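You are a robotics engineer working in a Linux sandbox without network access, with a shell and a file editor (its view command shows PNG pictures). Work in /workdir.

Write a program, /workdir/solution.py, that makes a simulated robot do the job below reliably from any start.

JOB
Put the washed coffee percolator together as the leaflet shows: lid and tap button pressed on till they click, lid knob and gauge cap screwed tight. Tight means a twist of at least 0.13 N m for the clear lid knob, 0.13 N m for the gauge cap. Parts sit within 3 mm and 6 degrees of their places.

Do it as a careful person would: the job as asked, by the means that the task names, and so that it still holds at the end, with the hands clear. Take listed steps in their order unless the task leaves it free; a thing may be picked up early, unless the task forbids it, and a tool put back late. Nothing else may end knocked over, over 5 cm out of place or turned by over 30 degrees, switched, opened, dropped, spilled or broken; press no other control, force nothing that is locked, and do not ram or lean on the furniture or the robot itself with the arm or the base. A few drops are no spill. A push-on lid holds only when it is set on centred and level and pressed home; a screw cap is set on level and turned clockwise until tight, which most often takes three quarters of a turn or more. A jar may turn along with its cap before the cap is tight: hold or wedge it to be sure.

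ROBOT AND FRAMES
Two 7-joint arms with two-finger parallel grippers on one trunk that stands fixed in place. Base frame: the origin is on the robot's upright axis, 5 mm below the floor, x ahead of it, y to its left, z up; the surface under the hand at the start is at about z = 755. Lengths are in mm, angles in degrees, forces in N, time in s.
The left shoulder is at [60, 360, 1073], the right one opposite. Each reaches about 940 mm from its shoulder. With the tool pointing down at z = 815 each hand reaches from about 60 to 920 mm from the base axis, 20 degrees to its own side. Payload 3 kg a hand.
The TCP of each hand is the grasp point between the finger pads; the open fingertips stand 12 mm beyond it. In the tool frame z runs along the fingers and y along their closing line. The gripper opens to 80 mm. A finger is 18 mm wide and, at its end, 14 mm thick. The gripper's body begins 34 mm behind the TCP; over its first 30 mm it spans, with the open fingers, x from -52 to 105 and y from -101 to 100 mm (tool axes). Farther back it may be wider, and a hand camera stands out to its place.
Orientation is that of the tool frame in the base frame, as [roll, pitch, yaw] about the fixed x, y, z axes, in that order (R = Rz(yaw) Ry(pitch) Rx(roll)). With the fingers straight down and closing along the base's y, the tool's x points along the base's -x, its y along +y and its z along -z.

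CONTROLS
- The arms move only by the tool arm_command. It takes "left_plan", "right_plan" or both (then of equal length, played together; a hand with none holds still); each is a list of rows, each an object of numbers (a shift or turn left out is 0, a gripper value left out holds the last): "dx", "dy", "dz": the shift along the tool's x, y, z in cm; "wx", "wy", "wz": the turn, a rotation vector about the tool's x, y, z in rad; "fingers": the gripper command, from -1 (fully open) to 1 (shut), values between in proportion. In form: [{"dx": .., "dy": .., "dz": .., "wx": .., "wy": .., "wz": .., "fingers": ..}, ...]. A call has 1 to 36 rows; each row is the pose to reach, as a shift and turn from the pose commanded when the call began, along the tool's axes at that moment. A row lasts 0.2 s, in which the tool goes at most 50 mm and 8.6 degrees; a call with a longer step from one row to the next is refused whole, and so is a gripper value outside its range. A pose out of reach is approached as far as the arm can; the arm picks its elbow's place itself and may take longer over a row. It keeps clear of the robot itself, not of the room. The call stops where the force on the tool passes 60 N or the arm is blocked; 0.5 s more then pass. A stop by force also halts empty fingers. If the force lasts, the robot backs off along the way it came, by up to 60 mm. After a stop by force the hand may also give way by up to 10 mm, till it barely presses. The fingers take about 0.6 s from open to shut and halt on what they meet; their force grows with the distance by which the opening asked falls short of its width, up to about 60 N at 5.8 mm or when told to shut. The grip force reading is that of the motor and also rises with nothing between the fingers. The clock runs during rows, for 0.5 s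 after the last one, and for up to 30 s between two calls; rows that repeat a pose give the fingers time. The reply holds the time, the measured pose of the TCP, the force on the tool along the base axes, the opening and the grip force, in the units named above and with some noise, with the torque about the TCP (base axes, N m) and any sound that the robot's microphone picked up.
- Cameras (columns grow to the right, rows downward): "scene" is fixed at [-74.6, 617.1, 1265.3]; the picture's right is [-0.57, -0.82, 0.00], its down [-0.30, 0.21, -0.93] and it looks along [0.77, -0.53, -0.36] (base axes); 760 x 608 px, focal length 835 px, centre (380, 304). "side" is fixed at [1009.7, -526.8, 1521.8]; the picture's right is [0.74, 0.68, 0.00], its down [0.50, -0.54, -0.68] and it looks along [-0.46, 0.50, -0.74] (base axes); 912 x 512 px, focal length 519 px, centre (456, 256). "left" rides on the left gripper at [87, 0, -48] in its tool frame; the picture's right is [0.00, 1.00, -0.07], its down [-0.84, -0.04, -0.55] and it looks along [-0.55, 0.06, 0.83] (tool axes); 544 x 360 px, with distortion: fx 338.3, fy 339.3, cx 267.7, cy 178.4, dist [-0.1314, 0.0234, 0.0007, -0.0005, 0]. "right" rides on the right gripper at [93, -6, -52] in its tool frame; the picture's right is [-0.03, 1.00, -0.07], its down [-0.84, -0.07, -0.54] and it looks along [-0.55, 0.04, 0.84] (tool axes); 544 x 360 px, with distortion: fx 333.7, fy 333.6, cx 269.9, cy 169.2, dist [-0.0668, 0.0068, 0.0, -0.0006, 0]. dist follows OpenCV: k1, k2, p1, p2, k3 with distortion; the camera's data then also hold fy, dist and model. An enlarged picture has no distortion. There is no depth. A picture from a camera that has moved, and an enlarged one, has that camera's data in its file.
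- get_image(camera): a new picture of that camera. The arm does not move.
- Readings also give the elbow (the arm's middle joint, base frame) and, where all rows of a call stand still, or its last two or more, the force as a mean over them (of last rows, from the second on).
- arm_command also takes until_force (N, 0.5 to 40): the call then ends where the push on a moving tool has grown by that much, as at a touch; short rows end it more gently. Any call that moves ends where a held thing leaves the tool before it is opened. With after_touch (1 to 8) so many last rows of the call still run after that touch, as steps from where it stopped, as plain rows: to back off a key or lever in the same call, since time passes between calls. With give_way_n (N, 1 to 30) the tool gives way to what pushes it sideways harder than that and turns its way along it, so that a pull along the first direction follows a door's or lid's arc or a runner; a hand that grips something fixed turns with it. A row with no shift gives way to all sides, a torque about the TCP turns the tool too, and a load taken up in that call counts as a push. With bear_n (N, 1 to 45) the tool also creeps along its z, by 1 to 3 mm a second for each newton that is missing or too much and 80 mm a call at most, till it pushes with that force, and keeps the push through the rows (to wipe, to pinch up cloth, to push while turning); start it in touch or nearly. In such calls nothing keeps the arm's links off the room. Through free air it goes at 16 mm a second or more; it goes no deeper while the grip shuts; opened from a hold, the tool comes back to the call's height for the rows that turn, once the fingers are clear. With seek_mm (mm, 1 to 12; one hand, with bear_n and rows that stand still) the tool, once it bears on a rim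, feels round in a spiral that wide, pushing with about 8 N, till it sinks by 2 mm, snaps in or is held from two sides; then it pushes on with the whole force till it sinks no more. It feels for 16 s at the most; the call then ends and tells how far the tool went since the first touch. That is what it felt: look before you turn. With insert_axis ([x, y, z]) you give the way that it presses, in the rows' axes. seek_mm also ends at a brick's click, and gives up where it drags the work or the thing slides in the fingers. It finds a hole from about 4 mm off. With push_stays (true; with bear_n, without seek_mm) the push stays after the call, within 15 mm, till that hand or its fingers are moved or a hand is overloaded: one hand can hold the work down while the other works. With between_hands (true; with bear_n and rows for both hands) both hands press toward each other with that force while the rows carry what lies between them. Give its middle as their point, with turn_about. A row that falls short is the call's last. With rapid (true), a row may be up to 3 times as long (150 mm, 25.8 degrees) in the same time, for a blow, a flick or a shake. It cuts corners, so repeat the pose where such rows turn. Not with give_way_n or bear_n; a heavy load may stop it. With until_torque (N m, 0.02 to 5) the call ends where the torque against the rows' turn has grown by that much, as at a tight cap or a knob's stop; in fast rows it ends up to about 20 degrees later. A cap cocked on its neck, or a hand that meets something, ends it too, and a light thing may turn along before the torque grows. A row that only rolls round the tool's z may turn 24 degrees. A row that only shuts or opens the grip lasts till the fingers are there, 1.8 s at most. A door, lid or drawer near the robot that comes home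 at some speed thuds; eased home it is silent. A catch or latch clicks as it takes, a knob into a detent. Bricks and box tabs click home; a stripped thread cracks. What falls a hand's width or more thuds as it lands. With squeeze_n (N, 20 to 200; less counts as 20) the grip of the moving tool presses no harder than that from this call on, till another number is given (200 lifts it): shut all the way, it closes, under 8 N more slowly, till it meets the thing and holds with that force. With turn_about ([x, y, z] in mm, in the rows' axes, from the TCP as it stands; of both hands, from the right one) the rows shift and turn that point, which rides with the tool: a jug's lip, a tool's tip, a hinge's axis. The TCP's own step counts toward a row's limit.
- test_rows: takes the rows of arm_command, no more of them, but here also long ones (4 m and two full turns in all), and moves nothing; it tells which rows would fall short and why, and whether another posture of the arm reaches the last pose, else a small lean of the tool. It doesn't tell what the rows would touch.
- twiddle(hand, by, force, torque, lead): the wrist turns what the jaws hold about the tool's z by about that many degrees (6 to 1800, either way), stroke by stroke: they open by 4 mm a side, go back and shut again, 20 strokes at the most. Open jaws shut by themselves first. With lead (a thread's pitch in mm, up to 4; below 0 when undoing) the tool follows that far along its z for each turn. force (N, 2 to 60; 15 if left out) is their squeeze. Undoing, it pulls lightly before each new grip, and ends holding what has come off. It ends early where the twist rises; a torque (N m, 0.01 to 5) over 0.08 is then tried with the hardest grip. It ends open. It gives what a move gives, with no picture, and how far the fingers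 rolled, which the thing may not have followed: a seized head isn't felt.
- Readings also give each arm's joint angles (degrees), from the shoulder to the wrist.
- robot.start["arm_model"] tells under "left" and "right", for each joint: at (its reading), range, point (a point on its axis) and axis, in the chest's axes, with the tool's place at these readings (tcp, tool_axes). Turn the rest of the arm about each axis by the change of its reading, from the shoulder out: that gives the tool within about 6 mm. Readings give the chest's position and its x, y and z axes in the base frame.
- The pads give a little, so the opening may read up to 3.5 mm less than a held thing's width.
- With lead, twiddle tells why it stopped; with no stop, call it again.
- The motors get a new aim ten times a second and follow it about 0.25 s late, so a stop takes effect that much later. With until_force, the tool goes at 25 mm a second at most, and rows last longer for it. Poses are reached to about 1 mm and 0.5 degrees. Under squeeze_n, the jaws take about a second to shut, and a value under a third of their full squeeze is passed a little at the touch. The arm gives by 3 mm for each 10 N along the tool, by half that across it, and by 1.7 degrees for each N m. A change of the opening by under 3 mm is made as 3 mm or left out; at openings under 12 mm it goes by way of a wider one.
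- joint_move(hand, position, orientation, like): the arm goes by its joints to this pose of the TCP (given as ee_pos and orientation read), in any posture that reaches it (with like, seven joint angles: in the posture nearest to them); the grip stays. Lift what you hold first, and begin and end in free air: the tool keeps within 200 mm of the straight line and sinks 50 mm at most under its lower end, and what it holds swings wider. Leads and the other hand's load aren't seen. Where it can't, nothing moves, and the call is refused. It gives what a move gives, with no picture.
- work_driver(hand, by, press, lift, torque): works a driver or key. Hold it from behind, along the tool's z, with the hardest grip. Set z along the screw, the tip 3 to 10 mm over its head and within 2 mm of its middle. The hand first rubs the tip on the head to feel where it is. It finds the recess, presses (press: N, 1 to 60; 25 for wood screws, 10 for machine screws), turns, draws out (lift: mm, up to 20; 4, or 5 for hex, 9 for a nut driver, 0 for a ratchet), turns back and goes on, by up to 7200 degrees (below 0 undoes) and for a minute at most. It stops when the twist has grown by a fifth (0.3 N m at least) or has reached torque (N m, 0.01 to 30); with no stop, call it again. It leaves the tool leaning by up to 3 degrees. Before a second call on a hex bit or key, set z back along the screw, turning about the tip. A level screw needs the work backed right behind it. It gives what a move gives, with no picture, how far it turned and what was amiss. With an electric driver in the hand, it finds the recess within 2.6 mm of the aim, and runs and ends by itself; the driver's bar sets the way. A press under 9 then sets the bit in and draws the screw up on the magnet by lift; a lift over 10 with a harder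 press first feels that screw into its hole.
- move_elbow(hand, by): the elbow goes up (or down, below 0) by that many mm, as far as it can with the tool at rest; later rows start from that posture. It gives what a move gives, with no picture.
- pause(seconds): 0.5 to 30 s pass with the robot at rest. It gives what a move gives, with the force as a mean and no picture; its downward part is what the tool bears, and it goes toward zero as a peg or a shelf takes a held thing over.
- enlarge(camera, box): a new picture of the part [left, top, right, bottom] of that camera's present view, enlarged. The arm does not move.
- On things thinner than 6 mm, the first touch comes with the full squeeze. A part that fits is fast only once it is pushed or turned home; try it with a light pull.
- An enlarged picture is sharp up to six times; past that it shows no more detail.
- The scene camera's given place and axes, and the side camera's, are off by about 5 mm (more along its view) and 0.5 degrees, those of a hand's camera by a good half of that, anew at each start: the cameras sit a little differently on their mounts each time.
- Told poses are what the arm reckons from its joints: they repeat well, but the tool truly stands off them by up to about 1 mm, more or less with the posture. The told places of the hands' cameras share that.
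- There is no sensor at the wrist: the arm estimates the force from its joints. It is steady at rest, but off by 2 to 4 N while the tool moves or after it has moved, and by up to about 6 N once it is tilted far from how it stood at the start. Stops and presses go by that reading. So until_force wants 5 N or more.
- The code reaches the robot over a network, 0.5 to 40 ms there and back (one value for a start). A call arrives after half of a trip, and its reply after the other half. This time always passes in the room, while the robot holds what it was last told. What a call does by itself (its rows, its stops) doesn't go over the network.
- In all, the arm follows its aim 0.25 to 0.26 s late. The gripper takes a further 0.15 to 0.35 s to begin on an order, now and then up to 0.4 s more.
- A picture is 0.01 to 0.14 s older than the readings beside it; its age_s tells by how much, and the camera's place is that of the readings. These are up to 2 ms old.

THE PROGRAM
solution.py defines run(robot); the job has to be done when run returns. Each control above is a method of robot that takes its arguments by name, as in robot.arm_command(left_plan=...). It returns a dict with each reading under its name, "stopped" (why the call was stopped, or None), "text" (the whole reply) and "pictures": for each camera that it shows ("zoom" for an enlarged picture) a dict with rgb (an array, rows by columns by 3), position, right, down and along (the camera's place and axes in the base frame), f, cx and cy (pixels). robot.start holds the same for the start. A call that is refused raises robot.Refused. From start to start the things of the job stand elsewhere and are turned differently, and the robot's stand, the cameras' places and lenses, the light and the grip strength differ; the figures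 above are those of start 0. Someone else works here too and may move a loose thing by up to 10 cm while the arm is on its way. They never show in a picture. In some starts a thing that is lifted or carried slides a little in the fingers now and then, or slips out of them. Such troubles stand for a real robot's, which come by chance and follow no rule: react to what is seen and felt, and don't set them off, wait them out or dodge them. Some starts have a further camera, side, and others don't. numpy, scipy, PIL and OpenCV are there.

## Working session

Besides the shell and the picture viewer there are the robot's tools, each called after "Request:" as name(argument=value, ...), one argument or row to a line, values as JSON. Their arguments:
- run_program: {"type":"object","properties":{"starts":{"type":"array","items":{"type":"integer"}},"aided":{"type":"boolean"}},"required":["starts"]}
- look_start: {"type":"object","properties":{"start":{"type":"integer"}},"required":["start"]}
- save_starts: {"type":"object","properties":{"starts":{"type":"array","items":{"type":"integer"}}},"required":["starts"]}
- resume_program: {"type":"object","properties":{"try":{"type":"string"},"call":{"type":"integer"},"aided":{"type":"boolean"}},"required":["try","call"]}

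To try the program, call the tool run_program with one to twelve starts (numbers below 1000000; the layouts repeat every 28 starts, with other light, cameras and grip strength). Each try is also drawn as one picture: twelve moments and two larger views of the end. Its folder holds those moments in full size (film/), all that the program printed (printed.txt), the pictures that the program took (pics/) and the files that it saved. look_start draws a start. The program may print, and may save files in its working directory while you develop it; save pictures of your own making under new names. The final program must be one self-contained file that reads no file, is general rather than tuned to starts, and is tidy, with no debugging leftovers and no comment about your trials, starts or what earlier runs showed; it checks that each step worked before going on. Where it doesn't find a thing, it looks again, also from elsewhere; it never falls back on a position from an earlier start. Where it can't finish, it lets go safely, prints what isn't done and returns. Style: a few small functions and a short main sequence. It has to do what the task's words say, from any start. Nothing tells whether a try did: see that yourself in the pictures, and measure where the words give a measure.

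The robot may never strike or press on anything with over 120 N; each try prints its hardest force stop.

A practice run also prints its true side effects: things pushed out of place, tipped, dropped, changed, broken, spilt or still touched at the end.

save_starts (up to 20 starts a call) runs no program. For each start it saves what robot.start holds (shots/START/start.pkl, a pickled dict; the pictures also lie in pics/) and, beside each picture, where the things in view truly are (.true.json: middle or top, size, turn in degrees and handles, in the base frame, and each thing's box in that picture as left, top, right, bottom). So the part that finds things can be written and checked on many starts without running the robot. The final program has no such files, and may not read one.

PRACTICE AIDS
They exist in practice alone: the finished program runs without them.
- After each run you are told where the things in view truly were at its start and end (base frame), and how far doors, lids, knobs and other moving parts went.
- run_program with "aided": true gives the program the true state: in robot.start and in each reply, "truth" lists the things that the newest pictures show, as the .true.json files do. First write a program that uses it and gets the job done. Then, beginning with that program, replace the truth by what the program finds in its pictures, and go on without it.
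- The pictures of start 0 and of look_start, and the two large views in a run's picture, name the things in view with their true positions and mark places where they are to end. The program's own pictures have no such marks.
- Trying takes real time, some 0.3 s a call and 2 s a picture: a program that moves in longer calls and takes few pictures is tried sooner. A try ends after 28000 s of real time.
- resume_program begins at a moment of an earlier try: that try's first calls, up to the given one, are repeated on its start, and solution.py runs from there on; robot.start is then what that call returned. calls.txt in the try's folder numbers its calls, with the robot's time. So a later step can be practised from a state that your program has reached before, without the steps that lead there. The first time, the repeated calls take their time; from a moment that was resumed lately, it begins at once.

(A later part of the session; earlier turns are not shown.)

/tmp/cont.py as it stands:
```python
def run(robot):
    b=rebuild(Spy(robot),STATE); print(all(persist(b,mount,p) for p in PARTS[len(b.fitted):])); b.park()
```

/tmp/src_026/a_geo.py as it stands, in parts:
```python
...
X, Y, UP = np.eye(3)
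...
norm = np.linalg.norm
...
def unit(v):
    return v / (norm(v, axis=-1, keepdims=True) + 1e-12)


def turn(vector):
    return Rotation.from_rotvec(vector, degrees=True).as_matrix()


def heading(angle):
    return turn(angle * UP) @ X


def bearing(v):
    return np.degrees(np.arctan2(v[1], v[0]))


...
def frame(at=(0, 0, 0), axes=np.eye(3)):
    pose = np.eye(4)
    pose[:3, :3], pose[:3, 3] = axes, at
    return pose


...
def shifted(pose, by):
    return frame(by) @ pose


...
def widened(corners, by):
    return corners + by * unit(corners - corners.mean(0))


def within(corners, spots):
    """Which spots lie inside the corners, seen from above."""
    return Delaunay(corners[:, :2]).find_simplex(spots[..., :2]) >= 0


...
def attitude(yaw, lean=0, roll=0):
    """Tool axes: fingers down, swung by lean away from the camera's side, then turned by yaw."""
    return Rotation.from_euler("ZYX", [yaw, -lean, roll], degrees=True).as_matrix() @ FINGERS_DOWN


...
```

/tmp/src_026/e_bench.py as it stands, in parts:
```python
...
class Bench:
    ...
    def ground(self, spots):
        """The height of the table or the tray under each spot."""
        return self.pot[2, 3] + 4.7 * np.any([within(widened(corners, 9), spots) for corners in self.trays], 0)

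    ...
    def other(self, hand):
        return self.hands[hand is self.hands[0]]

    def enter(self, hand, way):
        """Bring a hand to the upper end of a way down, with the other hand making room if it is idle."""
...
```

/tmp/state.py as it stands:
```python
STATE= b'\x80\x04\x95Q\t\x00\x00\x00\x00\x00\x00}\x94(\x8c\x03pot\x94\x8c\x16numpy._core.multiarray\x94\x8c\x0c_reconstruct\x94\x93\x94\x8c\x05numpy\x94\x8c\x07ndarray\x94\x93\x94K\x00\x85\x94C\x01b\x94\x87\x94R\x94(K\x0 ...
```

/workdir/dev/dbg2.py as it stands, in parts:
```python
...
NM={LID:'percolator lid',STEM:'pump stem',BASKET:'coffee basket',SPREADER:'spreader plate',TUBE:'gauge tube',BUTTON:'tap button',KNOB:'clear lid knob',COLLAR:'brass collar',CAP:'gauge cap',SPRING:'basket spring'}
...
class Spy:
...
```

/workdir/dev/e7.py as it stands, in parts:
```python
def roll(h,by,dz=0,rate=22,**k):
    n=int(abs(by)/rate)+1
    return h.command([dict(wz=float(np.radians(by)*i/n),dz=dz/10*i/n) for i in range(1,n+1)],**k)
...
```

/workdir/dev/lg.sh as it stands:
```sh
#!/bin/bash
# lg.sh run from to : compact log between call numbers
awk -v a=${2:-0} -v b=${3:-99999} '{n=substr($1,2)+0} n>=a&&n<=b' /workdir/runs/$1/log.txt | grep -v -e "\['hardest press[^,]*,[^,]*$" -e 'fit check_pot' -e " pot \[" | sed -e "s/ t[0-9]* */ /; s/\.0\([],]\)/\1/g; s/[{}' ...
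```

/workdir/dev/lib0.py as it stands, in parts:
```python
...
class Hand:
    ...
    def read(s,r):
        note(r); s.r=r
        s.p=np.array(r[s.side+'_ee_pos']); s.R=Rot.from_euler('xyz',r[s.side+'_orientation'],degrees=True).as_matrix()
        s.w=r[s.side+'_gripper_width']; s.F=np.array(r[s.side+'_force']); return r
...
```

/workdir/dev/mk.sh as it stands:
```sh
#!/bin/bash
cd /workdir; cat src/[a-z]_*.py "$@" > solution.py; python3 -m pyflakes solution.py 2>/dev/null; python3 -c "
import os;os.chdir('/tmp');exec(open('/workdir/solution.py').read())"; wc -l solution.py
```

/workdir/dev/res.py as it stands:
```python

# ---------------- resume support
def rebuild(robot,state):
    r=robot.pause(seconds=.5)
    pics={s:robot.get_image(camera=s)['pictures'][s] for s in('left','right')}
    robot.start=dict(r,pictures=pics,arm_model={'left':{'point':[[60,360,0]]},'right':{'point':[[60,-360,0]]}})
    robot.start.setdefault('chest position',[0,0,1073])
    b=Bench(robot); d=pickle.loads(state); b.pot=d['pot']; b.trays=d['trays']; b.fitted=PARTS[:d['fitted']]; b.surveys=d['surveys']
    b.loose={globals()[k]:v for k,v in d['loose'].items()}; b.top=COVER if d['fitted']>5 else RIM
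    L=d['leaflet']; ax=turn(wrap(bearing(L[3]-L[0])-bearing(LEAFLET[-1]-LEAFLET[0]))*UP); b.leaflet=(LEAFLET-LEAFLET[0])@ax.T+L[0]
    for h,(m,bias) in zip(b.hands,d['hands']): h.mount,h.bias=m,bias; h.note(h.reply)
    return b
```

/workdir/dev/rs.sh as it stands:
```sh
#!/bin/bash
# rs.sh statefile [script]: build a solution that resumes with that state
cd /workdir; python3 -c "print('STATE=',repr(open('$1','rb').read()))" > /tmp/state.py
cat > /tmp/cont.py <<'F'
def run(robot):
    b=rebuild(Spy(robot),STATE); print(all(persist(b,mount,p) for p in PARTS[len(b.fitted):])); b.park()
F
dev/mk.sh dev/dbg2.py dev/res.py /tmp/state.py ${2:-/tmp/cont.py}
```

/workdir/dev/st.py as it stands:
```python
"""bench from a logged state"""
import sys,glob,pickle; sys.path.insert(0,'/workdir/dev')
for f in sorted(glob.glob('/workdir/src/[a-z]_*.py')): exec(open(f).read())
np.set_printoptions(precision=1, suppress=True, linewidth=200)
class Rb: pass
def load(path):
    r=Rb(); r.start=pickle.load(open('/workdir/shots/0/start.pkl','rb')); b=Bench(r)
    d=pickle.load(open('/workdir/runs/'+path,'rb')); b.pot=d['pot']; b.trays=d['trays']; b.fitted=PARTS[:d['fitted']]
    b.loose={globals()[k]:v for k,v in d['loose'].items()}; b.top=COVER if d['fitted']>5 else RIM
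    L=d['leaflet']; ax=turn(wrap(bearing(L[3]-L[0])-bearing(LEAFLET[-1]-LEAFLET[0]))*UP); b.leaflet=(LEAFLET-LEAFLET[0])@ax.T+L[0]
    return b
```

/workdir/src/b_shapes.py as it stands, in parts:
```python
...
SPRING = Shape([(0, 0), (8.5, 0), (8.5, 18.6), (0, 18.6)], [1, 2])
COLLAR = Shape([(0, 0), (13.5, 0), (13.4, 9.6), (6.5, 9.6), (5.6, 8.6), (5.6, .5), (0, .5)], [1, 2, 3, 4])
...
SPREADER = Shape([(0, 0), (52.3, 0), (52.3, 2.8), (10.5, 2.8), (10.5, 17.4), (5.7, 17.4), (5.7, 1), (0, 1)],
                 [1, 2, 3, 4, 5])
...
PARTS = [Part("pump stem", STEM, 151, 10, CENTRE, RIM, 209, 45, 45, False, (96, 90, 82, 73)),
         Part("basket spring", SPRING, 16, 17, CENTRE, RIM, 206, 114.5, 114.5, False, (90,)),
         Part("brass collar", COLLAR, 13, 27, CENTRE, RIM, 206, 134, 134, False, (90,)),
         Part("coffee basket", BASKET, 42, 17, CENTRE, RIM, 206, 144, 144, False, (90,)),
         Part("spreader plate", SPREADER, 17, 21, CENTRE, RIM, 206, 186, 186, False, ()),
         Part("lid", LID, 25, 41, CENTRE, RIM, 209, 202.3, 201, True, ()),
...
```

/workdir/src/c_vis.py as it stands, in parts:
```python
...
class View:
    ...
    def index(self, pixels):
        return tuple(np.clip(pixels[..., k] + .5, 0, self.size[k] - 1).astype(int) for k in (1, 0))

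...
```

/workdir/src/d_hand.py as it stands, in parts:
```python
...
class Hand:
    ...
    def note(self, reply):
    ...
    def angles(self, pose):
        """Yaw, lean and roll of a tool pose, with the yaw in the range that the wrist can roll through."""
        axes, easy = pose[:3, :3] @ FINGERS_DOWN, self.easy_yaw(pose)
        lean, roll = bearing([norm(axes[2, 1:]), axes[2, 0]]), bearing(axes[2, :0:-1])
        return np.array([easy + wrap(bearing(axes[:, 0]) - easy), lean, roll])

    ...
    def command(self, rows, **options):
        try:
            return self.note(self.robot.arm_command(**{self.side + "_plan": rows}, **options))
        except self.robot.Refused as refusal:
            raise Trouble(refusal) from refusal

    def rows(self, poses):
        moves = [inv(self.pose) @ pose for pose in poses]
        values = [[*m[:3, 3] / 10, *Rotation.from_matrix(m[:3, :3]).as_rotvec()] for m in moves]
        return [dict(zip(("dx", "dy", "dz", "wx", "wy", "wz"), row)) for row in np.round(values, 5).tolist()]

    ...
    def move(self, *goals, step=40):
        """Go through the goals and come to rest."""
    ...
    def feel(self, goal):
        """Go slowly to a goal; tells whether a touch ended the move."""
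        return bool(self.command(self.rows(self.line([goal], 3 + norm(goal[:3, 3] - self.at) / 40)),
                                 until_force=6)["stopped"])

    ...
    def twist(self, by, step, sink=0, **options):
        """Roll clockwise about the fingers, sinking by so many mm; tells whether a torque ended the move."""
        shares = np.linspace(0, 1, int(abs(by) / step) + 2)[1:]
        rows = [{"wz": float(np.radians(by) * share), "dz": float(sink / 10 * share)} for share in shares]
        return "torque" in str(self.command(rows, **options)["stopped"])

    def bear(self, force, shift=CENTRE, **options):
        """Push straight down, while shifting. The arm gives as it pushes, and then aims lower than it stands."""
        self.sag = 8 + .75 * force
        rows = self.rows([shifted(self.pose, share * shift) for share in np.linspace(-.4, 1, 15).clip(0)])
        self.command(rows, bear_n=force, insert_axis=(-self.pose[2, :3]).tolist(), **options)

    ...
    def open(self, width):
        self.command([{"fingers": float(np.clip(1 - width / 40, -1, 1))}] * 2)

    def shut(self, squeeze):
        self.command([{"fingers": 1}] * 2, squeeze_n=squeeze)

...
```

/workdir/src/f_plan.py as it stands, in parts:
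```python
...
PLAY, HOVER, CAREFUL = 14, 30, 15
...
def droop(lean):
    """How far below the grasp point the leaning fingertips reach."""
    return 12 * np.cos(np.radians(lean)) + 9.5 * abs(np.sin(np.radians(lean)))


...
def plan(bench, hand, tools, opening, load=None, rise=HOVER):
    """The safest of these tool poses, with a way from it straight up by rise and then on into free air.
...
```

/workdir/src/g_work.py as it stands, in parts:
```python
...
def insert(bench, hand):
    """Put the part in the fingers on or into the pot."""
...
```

View /tmp/fv.png

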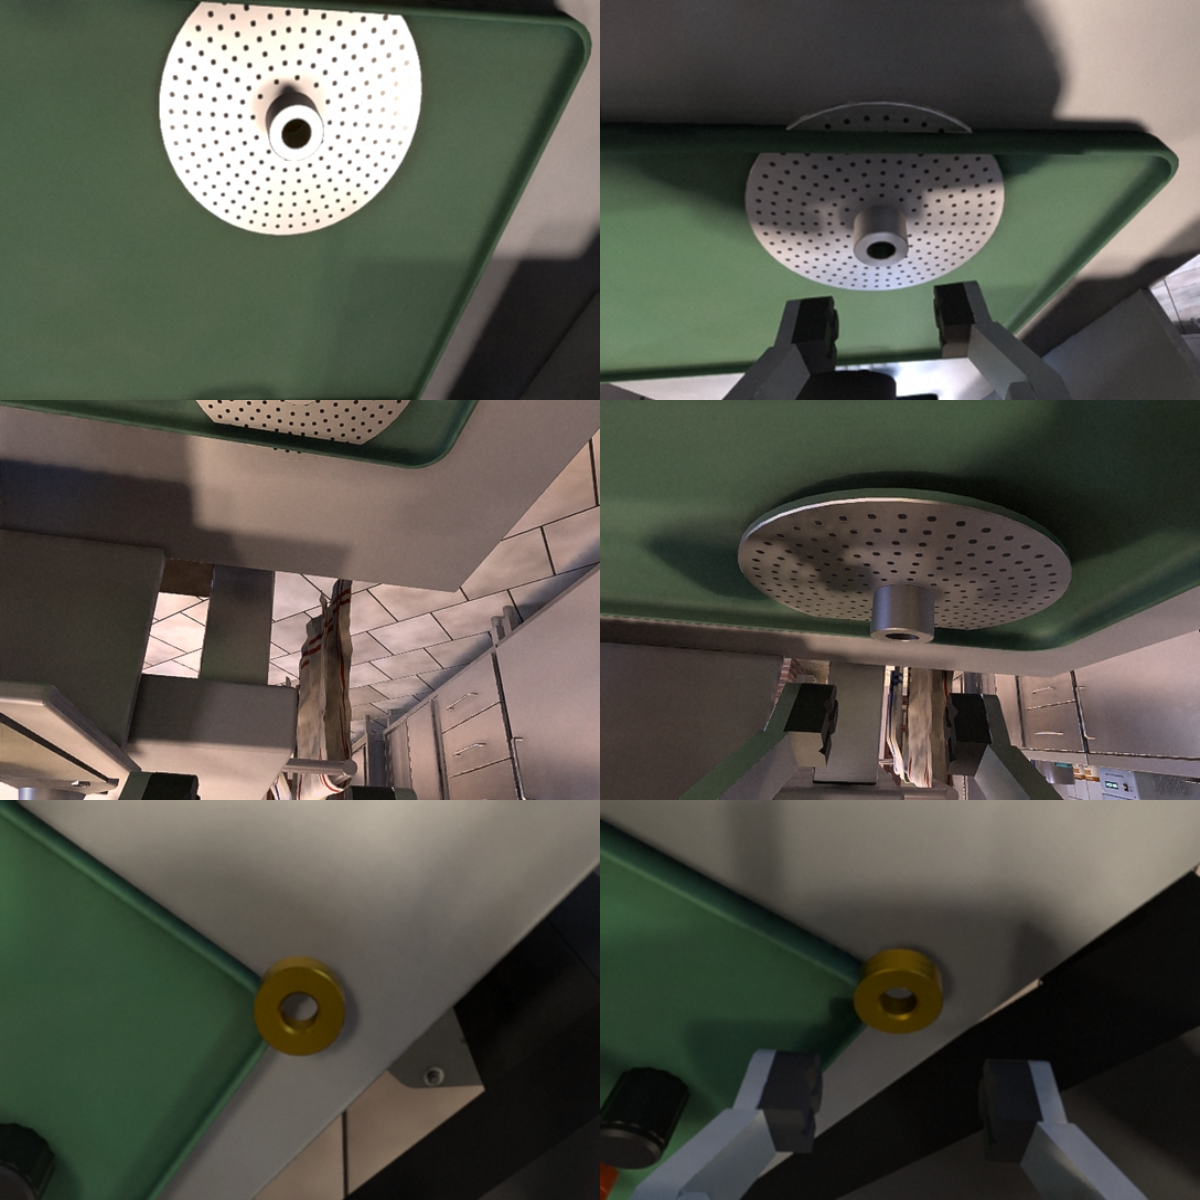

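```bash
cd /workdir && cat > /tmp/x.py <<'F'
import sys; sys.path.insert(0,'/workdir/dev')
from st import *
for p,sh in (('037_start3/state183.pkl',SPREADER),('033_start18/state201.pkl',SPREADER),('033_start8/state120.pkl',COLLAR),('026_start12/state126.pkl',SPRING)):
    b=load(p); print(p,'pot',b.pot[:3,3],'part',b.loose[sh][:3,3],'leaflet',b.leaflet[0],b.leaflet[-44]); 
    for t in b.trays: print('  ',t[:,:2].round().tolist())
F
OMP_NUM_THREADS=1 python3 /tmp/x.py; W=200 dev/lg.sh 033_start18 201 219;  W=200 dev/lg.sh 033_start8 120 150 | grep -v search | head -14
```

```text
037_start3/state183.pkl pot [730.7 -67.5 750. ] part [813.8 246.7 756.9] leaflet [ 852.6 -296.   885. ] [904.6 161.  885. ]
   [[900.0, 42.0], [541.0, 83.0], [568.0, 316.0], [926.0, 276.0]]
   [[857.0, -433.0], [519.0, -425.0], [525.0, -178.0], [863.0, -186.0]]
033_start18/state201.pkl pot [711.6 -99.7 743.6] part [901.1 210.  749.7] leaflet [ 891.7 -330.4  878.6] [935.8 127.5 878.6]
   [[920.0, 25.0], [591.0, 57.0], [615.0, 313.0], [945.0, 281.0]]
   [[892.0, -476.0], [562.0, -467.0], [569.0, -225.0], [899.0, -234.0]]
033_start8/state120.pkl pot [453.4 -83.5 746.5] part [265.6  48.4 754.5] leaflet [ 620.7 -312.2  881.5] [580.6 146.1 881.5]
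   [[352.0, -498.0], [272.0, -263.0], [590.0, -154.0], [670.0, -389.0]]
   [[262.0, 40.0], [215.0, 281.0], [546.0, 345.0], [593.0, 104.0]]
026_start12/state126.pkl pot [742.5  89.1 747.1] part [744.6 213.9 752.2] leaflet [ 957.4 -144.3  882.1] [905.4 312.8 882.1]
   [[654.0, -305.0], [602.0, -62.0], [943.0, 11.0], [995.0, -232.0]]
   [[586.0, 203.0], [569.0, 442.0], [906.0, 467.0], [924.0, 228.0]]
#201 fit shows_at BASKET [0.67] d [0.75 0.17 -0.3] at [712.3 -99.5 904.6] tilt 0.0 true [711 -99 905] tilt 0 z[884 926]
#201 done true [711 -99 905] tilt 0 z[884 926]
#201 == spreader plate 
#204 plan_pick left risk 2.14 [902.75 209.74 766.4] [-0.48 29.33 0.86] up [0. 0. 243.]
#210 fit take_hold SPREADER [0.45 0.66] d [-0.49 1.38 0.53] at [901.4 211.2 758.7] tilt 5.5 true [901 211 758] tilt 5 z[744 773]
#210 fit take_hold SPREADER [0.07 0.3] d [1.54 1.49 1.05] at [902.6 211.4 757.8] tilt 0.0 true [901 211 758] tilt 5 z[744 773]
#212 left force: 6 [902. 211.1 767.5] yaw -0 F [-0.3 -1.7 3.1] Tz -0.08 w 35.1 
#216 left squeeze_n: 45 [902.3 210.8 767.5] yaw 0 F [-0.2 -3.3 5.8] Tz -0.01 w 19.5 
#217 lifted F [0.5 -2.5 -1.9] [-0.11 0.09 -0.11]
#218 plan_insertion left risk 1.10 [711.5 -99.66 942.99] [-80.17 35.27 0.] up [0. 0. 77.]
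#120 fit shows_at SPRING [0.61] d [1.79 -0.89 -0.09] at [455.2 -84.4 867.7] tilt 0.0 true [455 -85 868] tilt 0 z[859 878]
#120 done true [455 -85 868] tilt 0 z[859 878]
#120 == brass collar 
#121 right [283. -314.9 1171.7] yaw 55 F [0.6 -0.8 -0.2] Tz -0.11 w 27.8 
#123 plan_pick right risk 0.96 [265.78 48.86 768.03] [135.01 -0.63 1.94] up [0. 0. 245.]
#124 right [283.2 -314.8 1171.8] yaw 55 F [0.6 -0.7 -0.2] Tz -0.11 w 40.6 
#125 left [283.4 399.3 1192.6] yaw -55 F [0.4 -0.5 0.3] Tz -0.04 w 80.0 
#126 right [265.6 49.1 1013.] yaw 135 F [-0.2 0 -0.8] Tz -0.02 w 40.6 
#127 right [265.9 47.7 928.6] yaw 135 F [-1 0 0.1] Tz 0.09 w 40.6 
#129 right [265.6 49. 797.8] yaw 135 F [-0.6 -0.1 0.3] Tz 0.04 w 40.6 
#130 fit take_hold COLLAR [0.68 0.66] d [-0.44 1.2 -1.04] at [265.2 49.8 758.2] tilt 2.9 true [265 49 757] tilt 1 z[752 762]
#130 fit take_hold COLLAR [0.66 0.61] d [-0.45 1.6 1.9] at [265.1 50. 757.8] tilt 0.0 true [265 49 757] tilt 1 z[752 762]
#131 right [265.3 48.9 793.8] yaw 135 F [-0.5 0.3 0.5] Tz 0.05 w 40.6 
#132 right force: 6 [265.7 49.5 766.8] yaw 135 F [0.8 0.5 -0.7] Tz 0.09 w 40.6 
```

```bash
cd /workdir && cat > dev/w1.py <<'F'
def run(robot):
    robot=Spy(robot); b=rebuild(robot,STATE); part=PARTS[len(b.fitted)]; pose=b.loose[part.shape]; at=pose[:3,3]
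    hand=min(b.hands,key=lambda h:norm(h.at-at)); helper=b.other(hand)
    hand.way=[hand.pose,shifted(hand.pose,30*UP),shifted(hand.pose,[-50,0,240])]
    tray=min(b.trays,key=lambda t:norm(t.mean(0)-at))
    mids=(tray+np.roll(tray,1,0))/2; ns=unit(tray.mean(0)-mids); ds=((at-mids)*ns).sum(1); inward=ns[ds.argmin()]
    print('gaps',ds,'inward',inward)
    opts=[]
    for d,a,lean in product((130,160,190,220),range(-60,61,15),(0,20,35,50)):
        p=at+d*turn(a*UP)@inward; p[2]=b.ground(p)+droop(lean)+2
        if within(widened(tray,-35),p):
            pl=plan(b,helper,[frame(p,attitude(bearing(at-p)+k,lean)) for k in(-30,0,30)],0)
            opts.append((pl.risk+(a/25)**2+((190-d-2*lean)/20 if 190-d-2*lean>0 else 0),d,a,lean,pl.way))
    r,d,a,lean,way=min(opts,key=first); print('helper',r,d,a,lean,way[0][:3,3],helper.angles(way[0]))
    def show(tag):
        r=robot.get_image(camera='scene'); T=[(t['name'][:9],t['centre'],t.get('tilt'),t.get('yaw')) for t in r['truth'] if t['name'] in(NM[part.shape],'green parts tray')]
        print(tag,hand.at,r[hand.side+'_force'],r[hand.side+'_ft_torque'],hand.width,'| H',helper.at,r[helper.side+'_force'],T)
    helper.shut(40); b.enter(helper,way); helper.move(way[1],step=CAREFUL); print(helper.feel(shifted(way[0],-8*UP))); helper.bear(45,push_stays=True)
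    hand.shut(60); show('held')
    pull=unit((way[0][:3,3]-at)*[1,1,0])
    for k in range(14):
        hand.command(hand.rows([shifted(hand.pose,s*3*pull) for s in(.33,.66,1,1)]))
        F=hand.reply[hand.side+'_force']; print(k,hand.at,F,hand.reply[hand.side+'_ft_torque'],hand.width,hand.reply['stopped'])
        if k%4==3: show('')
        if norm(F)>52 or hand.width<5: break
    show('end')
F
dev/rs.sh runs/037_start3/state183.pkl dev/w1.py
```

```text
1445 solution.py
```

Request:
resume_program(
  try="037_start3",
  call=198,
  aided=true,
)

```text
start 3: the program crashed; ended at 326 s after 10 calls; force stops 0; side effects: perk left tray is still touched; perk spreader is still touched; picture: runs/038_start3/film.png
truly, at the start (base frame, mm): coffee percolator middle [705.0, -68.0, 854.0], turned -88.0 degrees; pump stem middle [637.0, 228.0, 836.0], turned -31.0 degrees; basket spring middle [791.0, 66.0, 765.0], turned 166.0 degrees; brass collar middle [585.0, 247.0, 760.0], turned 151.0 degrees; coffee basket middle [727.0, 124.0, 776.0], turned 75.0 degrees; spreader plate middle [813.0, 249.0, 765.0], turned 142.0 degrees; gauge tube middle [603.0, -378.0, 821.0], turned 97.0 degrees; percolator lid middle [749.0, -278.0, 771.0], turned 32.0 degrees; clear lid knob middle [622.0, -220.0, 769.0], turned -65.0 degrees; gauge cap middle [561.0, -351.0, 768.0], turned -94.0 degrees; tap button middle [576.0, -248.0, 766.0], turned -47.0 degrees; green parts tray middle [691.0, -309.0, 762.0], turned -91.0 degrees
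truly, at the end (base frame, mm): coffee percolator middle [705.0, -68.0, 854.0], turned -88.0 degrees; pump stem middle [730.0, -67.0, 875.0], turned -13.0 degrees; basket spring middle [730.0, -66.0, 874.0], turned -167.0 degrees; brass collar middle [729.0, -67.0, 888.0], turned -72.0 degrees; coffee basket middle [730.0, -68.0, 915.0], turned 142.0 degrees; spreader plate middle [815.0, 254.0, 766.0], turned 144.0 degrees; gauge tube middle [603.0, -378.0, 821.0], turned 97.0 degrees; percolator lid middle [749.0, -278.0, 771.0], turned 32.0 degrees; clear lid knob middle [622.0, -220.0, 769.0], turned -65.0 degrees; gauge cap middle [561.0, -351.0, 768.0], turned -94.0 degrees; tap button middle [576.0, -248.0, 766.0], turned -47.0 degrees; green parts tray middle [737.0, 183.0, 757.0], turned -95.0 degrees; coffee percolator leaflet middle [953.0, -97.0, 1036.0], turned -97.0 degrees; green parts tray middle [691.0, -309.0, 762.0], turned -91.0 degrees
truly, parts that move: mash mill crank turns from 0 (shut) to 360 (open) degrees: -0 at the start, -0 to -0 on the way, -0 at the end; cheese grater crank turns from 0 (shut) to 360 (open) degrees: -0 at the start, -0 to -0 on the way, -0 at the end
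gaps [108.35 193.38 252.28  41.24] inward [-0.11 -0.99  0.  ]
helper 3.711530857012253 220 -45 0 [641.82 109.5  768.66] [68.6  0.   0. ]
True
Traceback (most recent call last):
  File "solution.py", line 1438, in run
    hand.shut(60); show('held')
                   ~~~~^^^^^^^^
  File "solution.py", line 1436, in show
    print(tag,hand.at,r[hand.side+'_force'],r[hand.side+'_ft_torque'],hand.width,'| H',helper.at,r[helper.side+'_force'],T)
                      ~^^^^^^^^^^^^^^^^^^^^
KeyError: 'left_force'
```

```bash
cd /workdir && sed -i "s/        print(tag,hand.at,r\[hand.side+'_force'\]/        r=robot.pause(seconds=.5); hand.note(r); helper.note(r); print(tag,hand.at,r[hand.side+'_force']/" dev/w1.py && dev/rs.sh runs/037_start3/state183.pkl dev/w1.py
```

```text
1445 solution.py
```

Request:
resume_program(
  try="037_start3",
  call=198,
  aided=true,
)

```text
start 3: the program ran to its end; ended at 338 s after 22 calls; force stops 0; side effects: perk left tray is still touched; picture: runs/039_start3/film.png
truly, at the start (base frame, mm): coffee percolator middle [705.0, -68.0, 854.0], turned -88.0 degrees; pump stem middle [637.0, 228.0, 836.0], turned -31.0 degrees; basket spring middle [791.0, 66.0, 765.0], turned 166.0 degrees; brass collar middle [585.0, 247.0, 760.0], turned 151.0 degrees; coffee basket middle [727.0, 124.0, 776.0], turned 75.0 degrees; spreader plate middle [813.0, 249.0, 765.0], turned 142.0 degrees; gauge tube middle [603.0, -378.0, 821.0], turned 97.0 degrees; percolator lid middle [749.0, -278.0, 771.0], turned 32.0 degrees; clear lid knob middle [622.0, -220.0, 769.0], turned -65.0 degrees; gauge cap middle [561.0, -351.0, 768.0], turned -94.0 degrees; tap button middle [576.0, -248.0, 766.0], turned -47.0 degrees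; green parts tray middle [691.0, -309.0, 762.0], turned -91.0 degrees
truly, at the end (base frame, mm): coffee percolator middle [705.0, -68.0, 854.0], turned -88.0 degrees; pump stem middle [730.0, -67.0, 875.0], turned -13.0 degrees; coffee basket middle [730.0, -68.0, 915.0], turned 142.0 degrees; spreader plate middle [805.0, 261.0, 766.0], turned 148.0 degrees; gauge tube middle [603.0, -378.0, 821.0], turned 97.0 degrees; percolator lid middle [749.0, -278.0, 771.0], turned 32.0 degrees; clear lid knob middle [622.0, -220.0, 769.0], turned -65.0 degrees; gauge cap middle [561.0, -351.0, 768.0], turned -94.0 degrees; tap button middle [576.0, -248.0, 766.0], turned -47.0 degrees; green parts tray middle [732.0, 188.0, 757.0], turned -91.0 degrees; coffee percolator leaflet middle [953.0, -97.0, 1036.0], turned -97.0 degrees; green parts tray middle [691.0, -309.0, 762.0], turned -91.0 degrees
gaps [108.35 193.38 252.28  41.24] inward [-0.11 -0.99  0.  ]
helper 3.711530857012253 220 -45 0 [641.82 109.5  768.66] [68.6  0.   0. ]
True
held [814.31 252.93 775.01] [5.9, 6.0, 3.8] [0.41, 0.06, -0.37] 20.4 | H [645.99 113.07 767.69] [-10.4, -6.2, 46.2] [('spreader ', [814.0, 253.0, 766.0], 5, 144.0), ('green par', [736.0, 183.0, 757.0], 0, -95.0), ('green par', [691.0, -309.0, 762.0], 0, -91.0)]
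0 [813.41 252.93 774.91] [13.0, 6.6, 0.2] [0.45, 0.16, -0.39] 20.4 None
1 [811.71 252.63 775.01] [17.7, 10.0, -1.1] [0.5, 0.17, -0.37] 20.4 None
2 [810.31 252.43 775.21] [17.7, 11.8, -0.4] [0.57, 0.26, -0.41] 20.4 None
3 [808.61 252.33 775.41] [16.5, 14.8, 3.8] [0.46, 0.2, -0.43] 20.4 None
 [808.41 251.83 775.51] [19.9, 14.1, 1.6] [0.51, 0.04, -0.43] 20.4 | H [643.49 111.57 767.69] [-17.6, -13.1, 47.4] [('spreader ', [809.0, 255.0, 766.0], 5, 145.0), ('green par', [732.0, 183.0, 757.0], 0, -94.0), ('green par', [691.0, -309.0, 762.0], 0, -91.0)]
4 [807.11 251.43 775.71] [18.7, 16.4, 3.8] [0.57, 0.2, -0.32] 20.4 None
5 [805.31 250.83 776.11] [23.3, 17.1, -8.4] [0.5, 0.03, -0.42] 20.0 None
6 [795.61 236.53 775.61] [-5.7, 3.2, 12.1] [0.03, 0.21, -0.14] 0.0 stopped in row 4 (left hand): the held thing left the tool; the commanded pose is now the measured one
end [795.71 236.53 775.71] [-1.7, 1.4, 1.3] [-0.05, 0.07, -0.15] 0.0 | H [646.79 114.07 767.69] [-4.5, -2.4, 43.6] [('spreader ', [805.0, 262.0, 766.0], 5, 148.0), ('green par', [732.0, 188.0, 757.0], 0, -91.0), ('green par', [691.0, -309.0, 762.0], 0, -91.0)]
```

```bash
cd /workdir && cat > dev/w2.py <<'F'
def run(robot):
    robot=Spy(robot); b=rebuild(robot,STATE); part=PARTS[len(b.fitted)]; pose=b.loose[part.shape]; at=pose[:3,3]
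    hand=min(b.hands,key=lambda h:norm(h.at-at))
    def show(tag):
        r=robot.get_image(camera='scene'); T=[(t['name'][:9],t['centre'],t.get('tilt'),t.get('yaw')) for t in r['truth'] if t['name'] in(NM[part.shape],'green parts tray')]
        r=robot.pause(seconds=.5); hand.note(r); print(tag,hand.at,r[hand.side+'_force'],hand.width,r[hand.side+'_grasp_force'],T[:2])
    hand.open(28); hand.move(shifted(hand.pose,40*UP))
    out=heading(85); tip=at+42.5*out; tip[2]=755
    axes=min((attitude(-5,0,r) for r in(13,-13)),key=lambda a:(a[:,1]*np.sign(a[:,1]@out))[2])
    tool=frame(tip-12*axes[:,2],axes)
    hand.move(shifted(tool,40*UP),shifted(tool,20*UP),step=15); print(hand.feel(shifted(tool,-3*UP))); show('down')
    hand.shut(200); show('shut')
    for k in range(3): robot.pause(seconds=10); show('wait')
    for k in range(4): hand.open(hand.width+5); hand.shut(200); print(hand.width)
    show('end')
F
dev/rs.sh runs/037_start3/state183.pkl dev/w2.py
```

```text
1434 solution.py
```

Request:
resume_program(
  try="037_start3",
  call=198,
  aided=true,
)

```text
start 3: the program ran to its end; ended at 365 s after 31 calls; force stops 0; side effects: perk left tray is still touched; picture: runs/040_start3/film.png
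truly, at the start (base frame, mm): coffee percolator middle [705.0, -68.0, 854.0], turned -88.0 degrees; pump stem middle [637.0, 228.0, 836.0], turned -31.0 degrees; basket spring middle [791.0, 66.0, 765.0], turned 166.0 degrees; brass collar middle [585.0, 247.0, 760.0], turned 151.0 degrees; coffee basket middle [727.0, 124.0, 776.0], turned 75.0 degrees; spreader plate middle [813.0, 249.0, 765.0], turned 142.0 degrees; gauge tube middle [603.0, -378.0, 821.0], turned 97.0 degrees; percolator lid middle [749.0, -278.0, 771.0], turned 32.0 degrees; clear lid knob middle [622.0, -220.0, 769.0], turned -65.0 degrees; gauge cap middle [561.0, -351.0, 768.0], turned -94.0 degrees; tap button middle [576.0, -248.0, 766.0], turned -47.0 degrees; green parts tray middle [691.0, -309.0, 762.0], turned -91.0 degrees
truly, at the end (base frame, mm): coffee percolator middle [705.0, -68.0, 854.0], turned -88.0 degrees; pump stem middle [730.0, -67.0, 875.0], turned -13.0 degrees; coffee basket middle [730.0, -68.0, 915.0], turned 142.0 degrees; spreader plate middle [817.0, 249.0, 765.0], turned 144.0 degrees; gauge tube middle [603.0, -378.0, 821.0], turned 97.0 degrees; percolator lid middle [749.0, -278.0, 771.0], turned 32.0 degrees; clear lid knob middle [622.0, -220.0, 769.0], turned -65.0 degrees; gauge cap middle [561.0, -351.0, 768.0], turned -94.0 degrees; tap button middle [576.0, -248.0, 766.0], turned -47.0 degrees; green parts tray middle [739.0, 178.0, 757.0], turned -95.0 degrees
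True
down [817.61 292.33 767.81] [-2.4, -2.2, 4.1] 28.4 0.2 [('spreader ', [813.0, 248.0, 766.0], 5, 142.0), ('green par', [733.0, 179.0, 757.0], 0, -96.0)]
shut [818.21 292.33 769.71] [-0.5, -1.2, 5.6] 3.6 56.8 [('spreader ', [815.0, 249.0, 765.0], 5, 144.0), ('green par', [737.0, 179.0, 757.0], 0, -95.0)]
wait [818.11 292.33 769.81] [-0.8, -1.1, 6.7] 3.6 56.9 [('spreader ', [815.0, 249.0, 765.0], 5, 144.0), ('green par', [738.0, 179.0, 757.0], 0, -95.0)]
wait [818.21 292.33 770.11] [-1.0, -1.5, 8.5] 3.2 57.0 [('spreader ', [816.0, 249.0, 765.0], 5, 144.0), ('green par', [738.0, 178.0, 757.0], 0, -95.0)]
wait [818.21 292.33 770.11] [-1.4, -0.9, 5.9] 3.2 56.4 [('spreader ', [816.0, 249.0, 765.0], 5, 144.0), ('green par', [738.0, 178.0, 757.0], 0, -95.0)]
3.2
3.2
3.2
3.2
end [818.11 292.63 770.01] [1.0, 0.2, 1.0] 3.2 57.1 [('spreader ', [817.0, 249.0, 765.0], 5, 144.0), ('green par', [739.0, 178.0, 757.0], 0, -95.0)]
```

```bash
cd /workdir && python3 - <<'F'
s=open('dev/w1.py').read()
a=s.index("    hand.shut(60); show('held')")
s=s[:a]+'''    pull=unit((helper.at-at)*[1,1,0]); mid=hand.at.copy()
    hand.open(40); hand.move(shifted(hand.pose,3*UP)); tool=frame(mid-1*UP,attitude(bearing(pull)+90,0)); hand.move(shifted(tool,4*UP)); hand.feel(shifted(tool,-3*UP))
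    hand.shut(200); show('held'); p0=hand.pose.copy()
    for k in range(1,14):
        hand.command(hand.rows([shifted(p0,(k+s)*2*pull) for s in(0,.5,1,1,1,1)]))
        F=hand.reply[hand.side+'_force']; print(k,hand.at,F,hand.width,hand.reply['stopped'])
        if k%4==0: show('')
        if norm(F)>54 or hand.width<5 or hand.reply['stopped']: break
    show('end')
'''
open('dev/w1.py','w').write(s.replace("_force'],T)","_force'],T[:2])"))
F
dev/rs.sh runs/037_start3/state183.pkl dev/w1.py
```

```text
1446 solution.py
```

Request:
resume_program(
  try="037_start3",
  call=198,
  aided=true,
)

```text
start 3: the program ran to its end; ended at 347 s after 25 calls; force stops 1, the hardest at 63 N; side effects: perk left tray is still touched; perk spreader is still touched; picture: runs/041_start3/film.png
truly, at the start (base frame, mm): coffee percolator middle [705.0, -68.0, 854.0], turned -88.0 degrees; pump stem middle [637.0, 228.0, 836.0], turned -31.0 degrees; basket spring middle [791.0, 66.0, 765.0], turned 166.0 degrees; brass collar middle [585.0, 247.0, 760.0], turned 151.0 degrees; coffee basket middle [727.0, 124.0, 776.0], turned 75.0 degrees; spreader plate middle [813.0, 249.0, 765.0], turned 142.0 degrees; gauge tube middle [603.0, -378.0, 821.0], turned 97.0 degrees; percolator lid middle [749.0, -278.0, 771.0], turned 32.0 degrees; clear lid knob middle [622.0, -220.0, 769.0], turned -65.0 degrees; gauge cap middle [561.0, -351.0, 768.0], turned -94.0 degrees; tap button middle [576.0, -248.0, 766.0], turned -47.0 degrees; green parts tray middle [691.0, -309.0, 762.0], turned -91.0 degrees
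truly, at the end (base frame, mm): coffee percolator middle [705.0, -68.0, 854.0], turned -88.0 degrees; pump stem middle [730.0, -67.0, 875.0], turned -13.0 degrees; coffee basket middle [730.0, -68.0, 915.0], turned 142.0 degrees; spreader plate middle [806.0, 250.0, 766.0], turned 147.0 degrees; gauge tube middle [603.0, -378.0, 821.0], turned 97.0 degrees; percolator lid middle [749.0, -278.0, 771.0], turned 32.0 degrees; clear lid knob middle [622.0, -220.0, 769.0], turned -65.0 degrees; gauge cap middle [561.0, -351.0, 768.0], turned -94.0 degrees; tap button middle [576.0, -248.0, 766.0], turned -47.0 degrees; green parts tray middle [731.0, 178.0, 757.0], turned -92.0 degrees; green parts tray middle [691.0, -309.0, 762.0], turned -91.0 degrees; coffee percolator leaflet middle [953.0, -97.0, 1036.0], turned -97.0 degrees
gaps [108.35 193.38 252.28  41.24] inward [-0.11 -0.99  0.  ]
helper 3.711530857012253 220 -45 0 [641.82 109.5  768.66] [68.6  0.   0. ]
True
held [815.41 253.63 774.51] [7.7, 9.7, 2.4] [0.18, 0.18, -0.45] 20.0 | H [645.69 113.57 767.79] [-7.4, -3.9, 46.5] [('spreader ', [813.0, 256.0, 766.0], 5, 145.0), ('green par', [736.0, 185.0, 757.0], 0, -94.0)]
1 [812.51 252.63 774.91] [13.3, 12.9, -0.3] 20.8 None
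2 [811.71 250.83 774.91] [11.0, 15.8, 1.2] 20.0 None
3 [810.71 250.83 775.31] [14.6, 16.7, 1.0] 20.0 None
4 [809.31 250.13 775.51] [21.7, 21.2, -0.5] 20.0 None
 [809.21 249.93 775.51] [18.9, 22.0, 1.9] [-0.05, 0.12, -0.58] 20.0 | H [642.29 109.27 767.69] [-20.8, -17.4, 47.1] [('spreader ', [808.0, 251.0, 766.0], 5, 145.0), ('green par', [732.0, 181.0, 757.0], 0, -94.0)]
5 [807.41 249.13 775.51] [24.2, 25.9, 2.8] 20.0 None
6 [807.51 249.73 774.81] [0.1, 2.2, 2.1] 20.0 stopped in row 3 (right hand): the force on the tool passed its limit at 63 N (the readings are from after the stop); the commanded pose is now the measured one
end [807.01 249.33 775.11] [-2.1, 1.0, 3.2] [-0.08, 0.4, -0.44] 20.0 | H [641.09 108.27 767.69] [2.0, 1.8, 1.2] [('spreader ', [806.0, 250.0, 766.0], 5, 146.0), ('green par', [731.0, 179.0, 757.0], 0, -92.0)]
```

```bash
cd /workdir && python3 - <<'F'
s=open('dev/w1.py').read()
a=s.index("    for k in range(1,14):")
s=s[:a]+'''    for k in range(12):
        r=hand.command([{}]*1 and [{'dx':0}]*30,bear_n=min(45,30+3*k),insert_axis=(hand.pose[:3,:3].T@pull).tolist(),push_stays=True)
        show(k)
        if hand.width<5 or r['stopped']: print(r['stopped']); break
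'''
s=s.replace("helper.bear(45,","helper.bear(34,")
a=s.index("    def show"); b=s.index("    helper.shut(40)")
s=s[:a]+'''    def show(tag):
        T=robot.get_image(camera='scene')['truth']; p=[t for t in T if t['name']==NM[part.shape]][0]; t=min((t for t in T if t['name']=='green parts tray'),key=lambda t:norm(np.subtract(t['centre'],p['centre'])))
        r=robot.pause(seconds=.5); hand.note(r); helper.note(r)
        print(tag,hand.at.round(1),r[hand.side+'_force'],'| H',helper.at.round(1),r[helper.side+'_force'],'rel',(turn(-t['yaw']*UP)@np.subtract(p['centre'],t['centre'])).round(1),p['yaw']-t['yaw'],p['tilt'],'tray',t['centre'][:2],t['yaw'])
'''+s[b:]
open('dev/w1.py','w').write(s)
F
dev/rs.sh runs/037_start3/state183.pkl dev/w1.py
```

```text
1445 solution.py
```

Request:
resume_program(
  try="037_start3",
  call=198,
  aided=true,
)

```text
start 3: the program ran to its end; ended at 339 s after 18 calls; force stops 1, the hardest at 75 N; side effects: perk left tray is still touched; perk spreader is still touched; picture: runs/042_start3/film.png
truly, at the start (base frame, mm): coffee percolator middle [705.0, -68.0, 854.0], turned -88.0 degrees; pump stem middle [637.0, 228.0, 836.0], turned -31.0 degrees; basket spring middle [791.0, 66.0, 765.0], turned 166.0 degrees; brass collar middle [585.0, 247.0, 760.0], turned 151.0 degrees; coffee basket middle [727.0, 124.0, 776.0], turned 75.0 degrees; spreader plate middle [813.0, 249.0, 765.0], turned 142.0 degrees; gauge tube middle [603.0, -378.0, 821.0], turned 97.0 degrees; percolator lid middle [749.0, -278.0, 771.0], turned 32.0 degrees; clear lid knob middle [622.0, -220.0, 769.0], turned -65.0 degrees; gauge cap middle [561.0, -351.0, 768.0], turned -94.0 degrees; tap button middle [576.0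, -248.0, 766.0], turned -47.0 degrees; green parts tray middle [691.0, -309.0, 762.0], turned -91.0 degrees
truly, at the end (base frame, mm): coffee percolator middle [705.0, -68.0, 854.0], turned -88.0 degrees; pump stem middle [730.0, -67.0, 875.0], turned -13.0 degrees; coffee basket middle [730.0, -68.0, 915.0], turned 142.0 degrees; spreader plate middle [801.0, 244.0, 766.0], turned 151.0 degrees; gauge tube middle [603.0, -378.0, 821.0], turned 97.0 degrees; percolator lid middle [749.0, -278.0, 771.0], turned 32.0 degrees; clear lid knob middle [622.0, -220.0, 769.0], turned -65.0 degrees; gauge cap middle [561.0, -351.0, 768.0], turned -94.0 degrees; tap button middle [576.0, -248.0, 766.0], turned -47.0 degrees; green parts tray middle [731.0, 167.0, 757.0], turned -89.0 degrees; green parts tray middle [691.0, -309.0, 762.0], turned -91.0 degrees; coffee percolator leaflet middle [953.0, -97.0, 1036.0], turned -97.0 degrees
gaps [108.35 193.38 252.28  41.24] inward [-0.11 -0.99  0.  ]
helper 3.711530857012253 220 -45 0 [641.82 109.5  768.66] [68.6  0.   0. ]
True
held [814.3 252.2 774.4] [5.7, 7.6, 2.6] | H [644.3 112.8 767.8] [-7.7, -3.7, 35.7] rel [-76.5  71.6   9. ] 239.0 5 tray [735.0, 184.0] -95.0
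0 [801.4 244.7 775.8] [-0.2, 0.3, -0.6] | H [642.5 110.5 767.9] [1.6, 1.9, 1.7] rel [-75.3  71.7   9. ] 240.0 5 tray [728.0, 171.0] -91.0
stopped in row 15 (right hand): the force on the tool passed its limit at 75 N (the readings are from after the stop); the commanded pose is now the measured one
```

```bash
cd /workdir && cat > dev/w3.py <<'F'
def run(robot):
    robot=Spy(robot); b=rebuild(robot,STATE)
    hand=min(b.hands,key=lambda h:h.at[2])
    def test(tag):
        tw=[]
        for by in 3,2,2,2,-3,-2,-2,-2:
            hand.twist(by,3); tw.append(np.sign(by)*hand.torque)
        print(tag,np.round(tw,2),'%.2f'%np.mean(tw))
    test('down')
    hand.move(shifted(hand.pose,6*UP),step=10); test('6')
    hand.move(shifted(hand.pose,14*UP),step=10); test('20')
    hand.move(shifted(hand.pose,-19*UP),step=10); hand.open(hand.width+14); hand.move(shifted(hand.pose,30*UP),step=10); test('air'); test('air')
F
dev/rs.sh runs/037_start3/state183.pkl dev/w3.py
```

```text
1431 solution.py
```

Request:
resume_program(
  try="037_start3",
  call=198,
)

```text
start 3: the program ran to its end; ended at 344 s after 48 calls; force stops 0; side effects: none; picture: runs/043_start3/film.png
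truly, at the start (base frame, mm): coffee percolator middle [705.0, -68.0, 854.0], turned -88.0 degrees; pump stem middle [637.0, 228.0, 836.0], turned -31.0 degrees; basket spring middle [791.0, 66.0, 765.0], turned 166.0 degrees; brass collar middle [585.0, 247.0, 760.0], turned 151.0 degrees; coffee basket middle [727.0, 124.0, 776.0], turned 75.0 degrees; spreader plate middle [813.0, 249.0, 765.0], turned 142.0 degrees; gauge tube middle [603.0, -378.0, 821.0], turned 97.0 degrees; percolator lid middle [749.0, -278.0, 771.0], turned 32.0 degrees; clear lid knob middle [622.0, -220.0, 769.0], turned -65.0 degrees; gauge cap middle [561.0, -351.0, 768.0], turned -94.0 degrees; tap button middle [576.0, -248.0, 766.0], turned -47.0 degrees; green parts tray middle [691.0, -309.0, 762.0], turned -91.0 degrees
truly, at the end (base frame, mm): coffee percolator middle [705.0, -68.0, 854.0], turned -88.0 degrees; pump stem middle [730.0, -67.0, 875.0], turned -13.0 degrees; coffee basket middle [730.0, -68.0, 915.0], turned 142.0 degrees; spreader plate middle [812.0, 248.0, 766.0], turned 151.0 degrees; gauge tube middle [603.0, -378.0, 821.0], turned 97.0 degrees; percolator lid middle [749.0, -278.0, 771.0], turned 32.0 degrees; clear lid knob middle [622.0, -220.0, 769.0], turned -65.0 degrees; gauge cap middle [561.0, -351.0, 768.0], turned -94.0 degrees; tap button middle [576.0, -248.0, 766.0], turned -47.0 degrees; green parts tray middle [744.0, 168.0, 757.0], turned -87.0 degrees; coffee percolator leaflet middle [953.0, -97.0, 1036.0], turned -97.0 degrees
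down [ 0.   -0.01 -0.05 -0.08  0.05  0.14  0.08  0.16] 0.04
6 [-0.2  -0.07 -0.21 -0.02  0.14  0.01 -0.04  0.07] -0.04
20 [-0.1  -0.18 -0.15 -0.22  0.16  0.14  0.02 -0.07] -0.05
air [-0.16 -0.06  0.   -0.15  0.2   0.23  0.21  0.25] 0.07
air [-0.16 -0.15 -0.15 -0.07  0.01  0.06  0.05  0.13] -0.04
```

Request:
resume_program(
  try="033_start8",
  call=136,
)

```text
start 8: the program ran to its end; ended at 254 s after 48 calls; force stops 0; side effects: none; picture: runs/044_start8/film.png
truly, at the start (base frame, mm): coffee percolator middle [429.0, -87.0, 849.0], turned -82.0 degrees; pump stem middle [380.0, -375.0, 830.0], turned -1.0 degrees; basket spring middle [623.0, -388.0, 761.0], turned 116.0 degrees; brass collar middle [265.0, 49.0, 757.0], turned -3.0 degrees; coffee basket middle [438.0, -291.0, 772.0], turned -179.0 degrees; spreader plate middle [547.0, -252.0, 760.0], turned -71.0 degrees; gauge tube middle [367.0, 144.0, 816.0], turned 13.0 degrees; percolator lid middle [451.0, 237.0, 767.0], turned -162.0 degrees; clear lid knob middle [340.0, 238.0, 765.0], turned -66.0 degrees; gauge cap middle [293.0, 157.0, 764.0], turned -28.0 degrees; tap button middle [283.0, 243.0, 762.0], turned 121.0 degrees; coffee percolator leaflet middle [675.0, -44.0, 1033.0], turned -85.0 degrees; cheese grater crank middle [887.0, -308.0, 1055.0], turned to -0.0 degrees (shut 0.0, open 360.0); green parts tray middle [472.0, -329.0, 753.0], turned -71.0 degrees; green parts tray middle [408.0, 198.0, 758.0], turned -79.0 degrees; cheese bowl middle [855.0, -449.0, 906.0], turned -132.0 degrees
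truly, at the end (base frame, mm): coffee percolator middle [429.0, -87.0, 849.0], turned -82.0 degrees; pump stem middle [454.0, -84.0, 869.0], turned -53.0 degrees; basket spring middle [455.0, -85.0, 868.0], turned 62.0 degrees; brass collar middle [269.0, 45.0, 758.0], turned 0.0 degrees; coffee basket middle [438.0, -291.0, 772.0], turned -179.0 degrees; spreader plate middle [547.0, -252.0, 760.0], turned -71.0 degrees; gauge tube middle [341.0, 209.0, 757.0], turned -19.0 degrees; percolator lid middle [439.0, 247.0, 767.0], turned -157.0 degrees; clear lid knob middle [327.0, 240.0, 765.0], turned -60.0 degrees; gauge cap middle [287.0, 155.0, 764.0], turned -23.0 degrees; tap button middle [271.0, 240.0, 762.0], turned 126.0 degrees; green parts tray middle [399.0, 204.0, 758.0], turned -75.0 degrees; green parts tray middle [472.0, -329.0, 753.0], turned -71.0 degrees
truly, parts that move: cheese grater crank turns from 0 (shut) to 360 (open) degrees: -0 at the start, -0 to -0 on the way, -0 at the end
down [0.17 0.29 0.22 0.17 0.27 0.08 0.22 0.2 ] 0.20
6 [ 0.07 -0.04  0.06  0.11  0.09  0.16  0.07  0.2 ] 0.09
20 [ 0.04 -0.05 -0.05 -0.01  0.15  0.09  0.12  0.15] 0.06
air [-0.07 -0.07 -0.06 -0.08  0.08  0.07  0.01 -0.02] -0.02
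air [ 0.1  -0.02 -0.05 -0.03  0.1   0.08  0.06  0.07] 0.04
```

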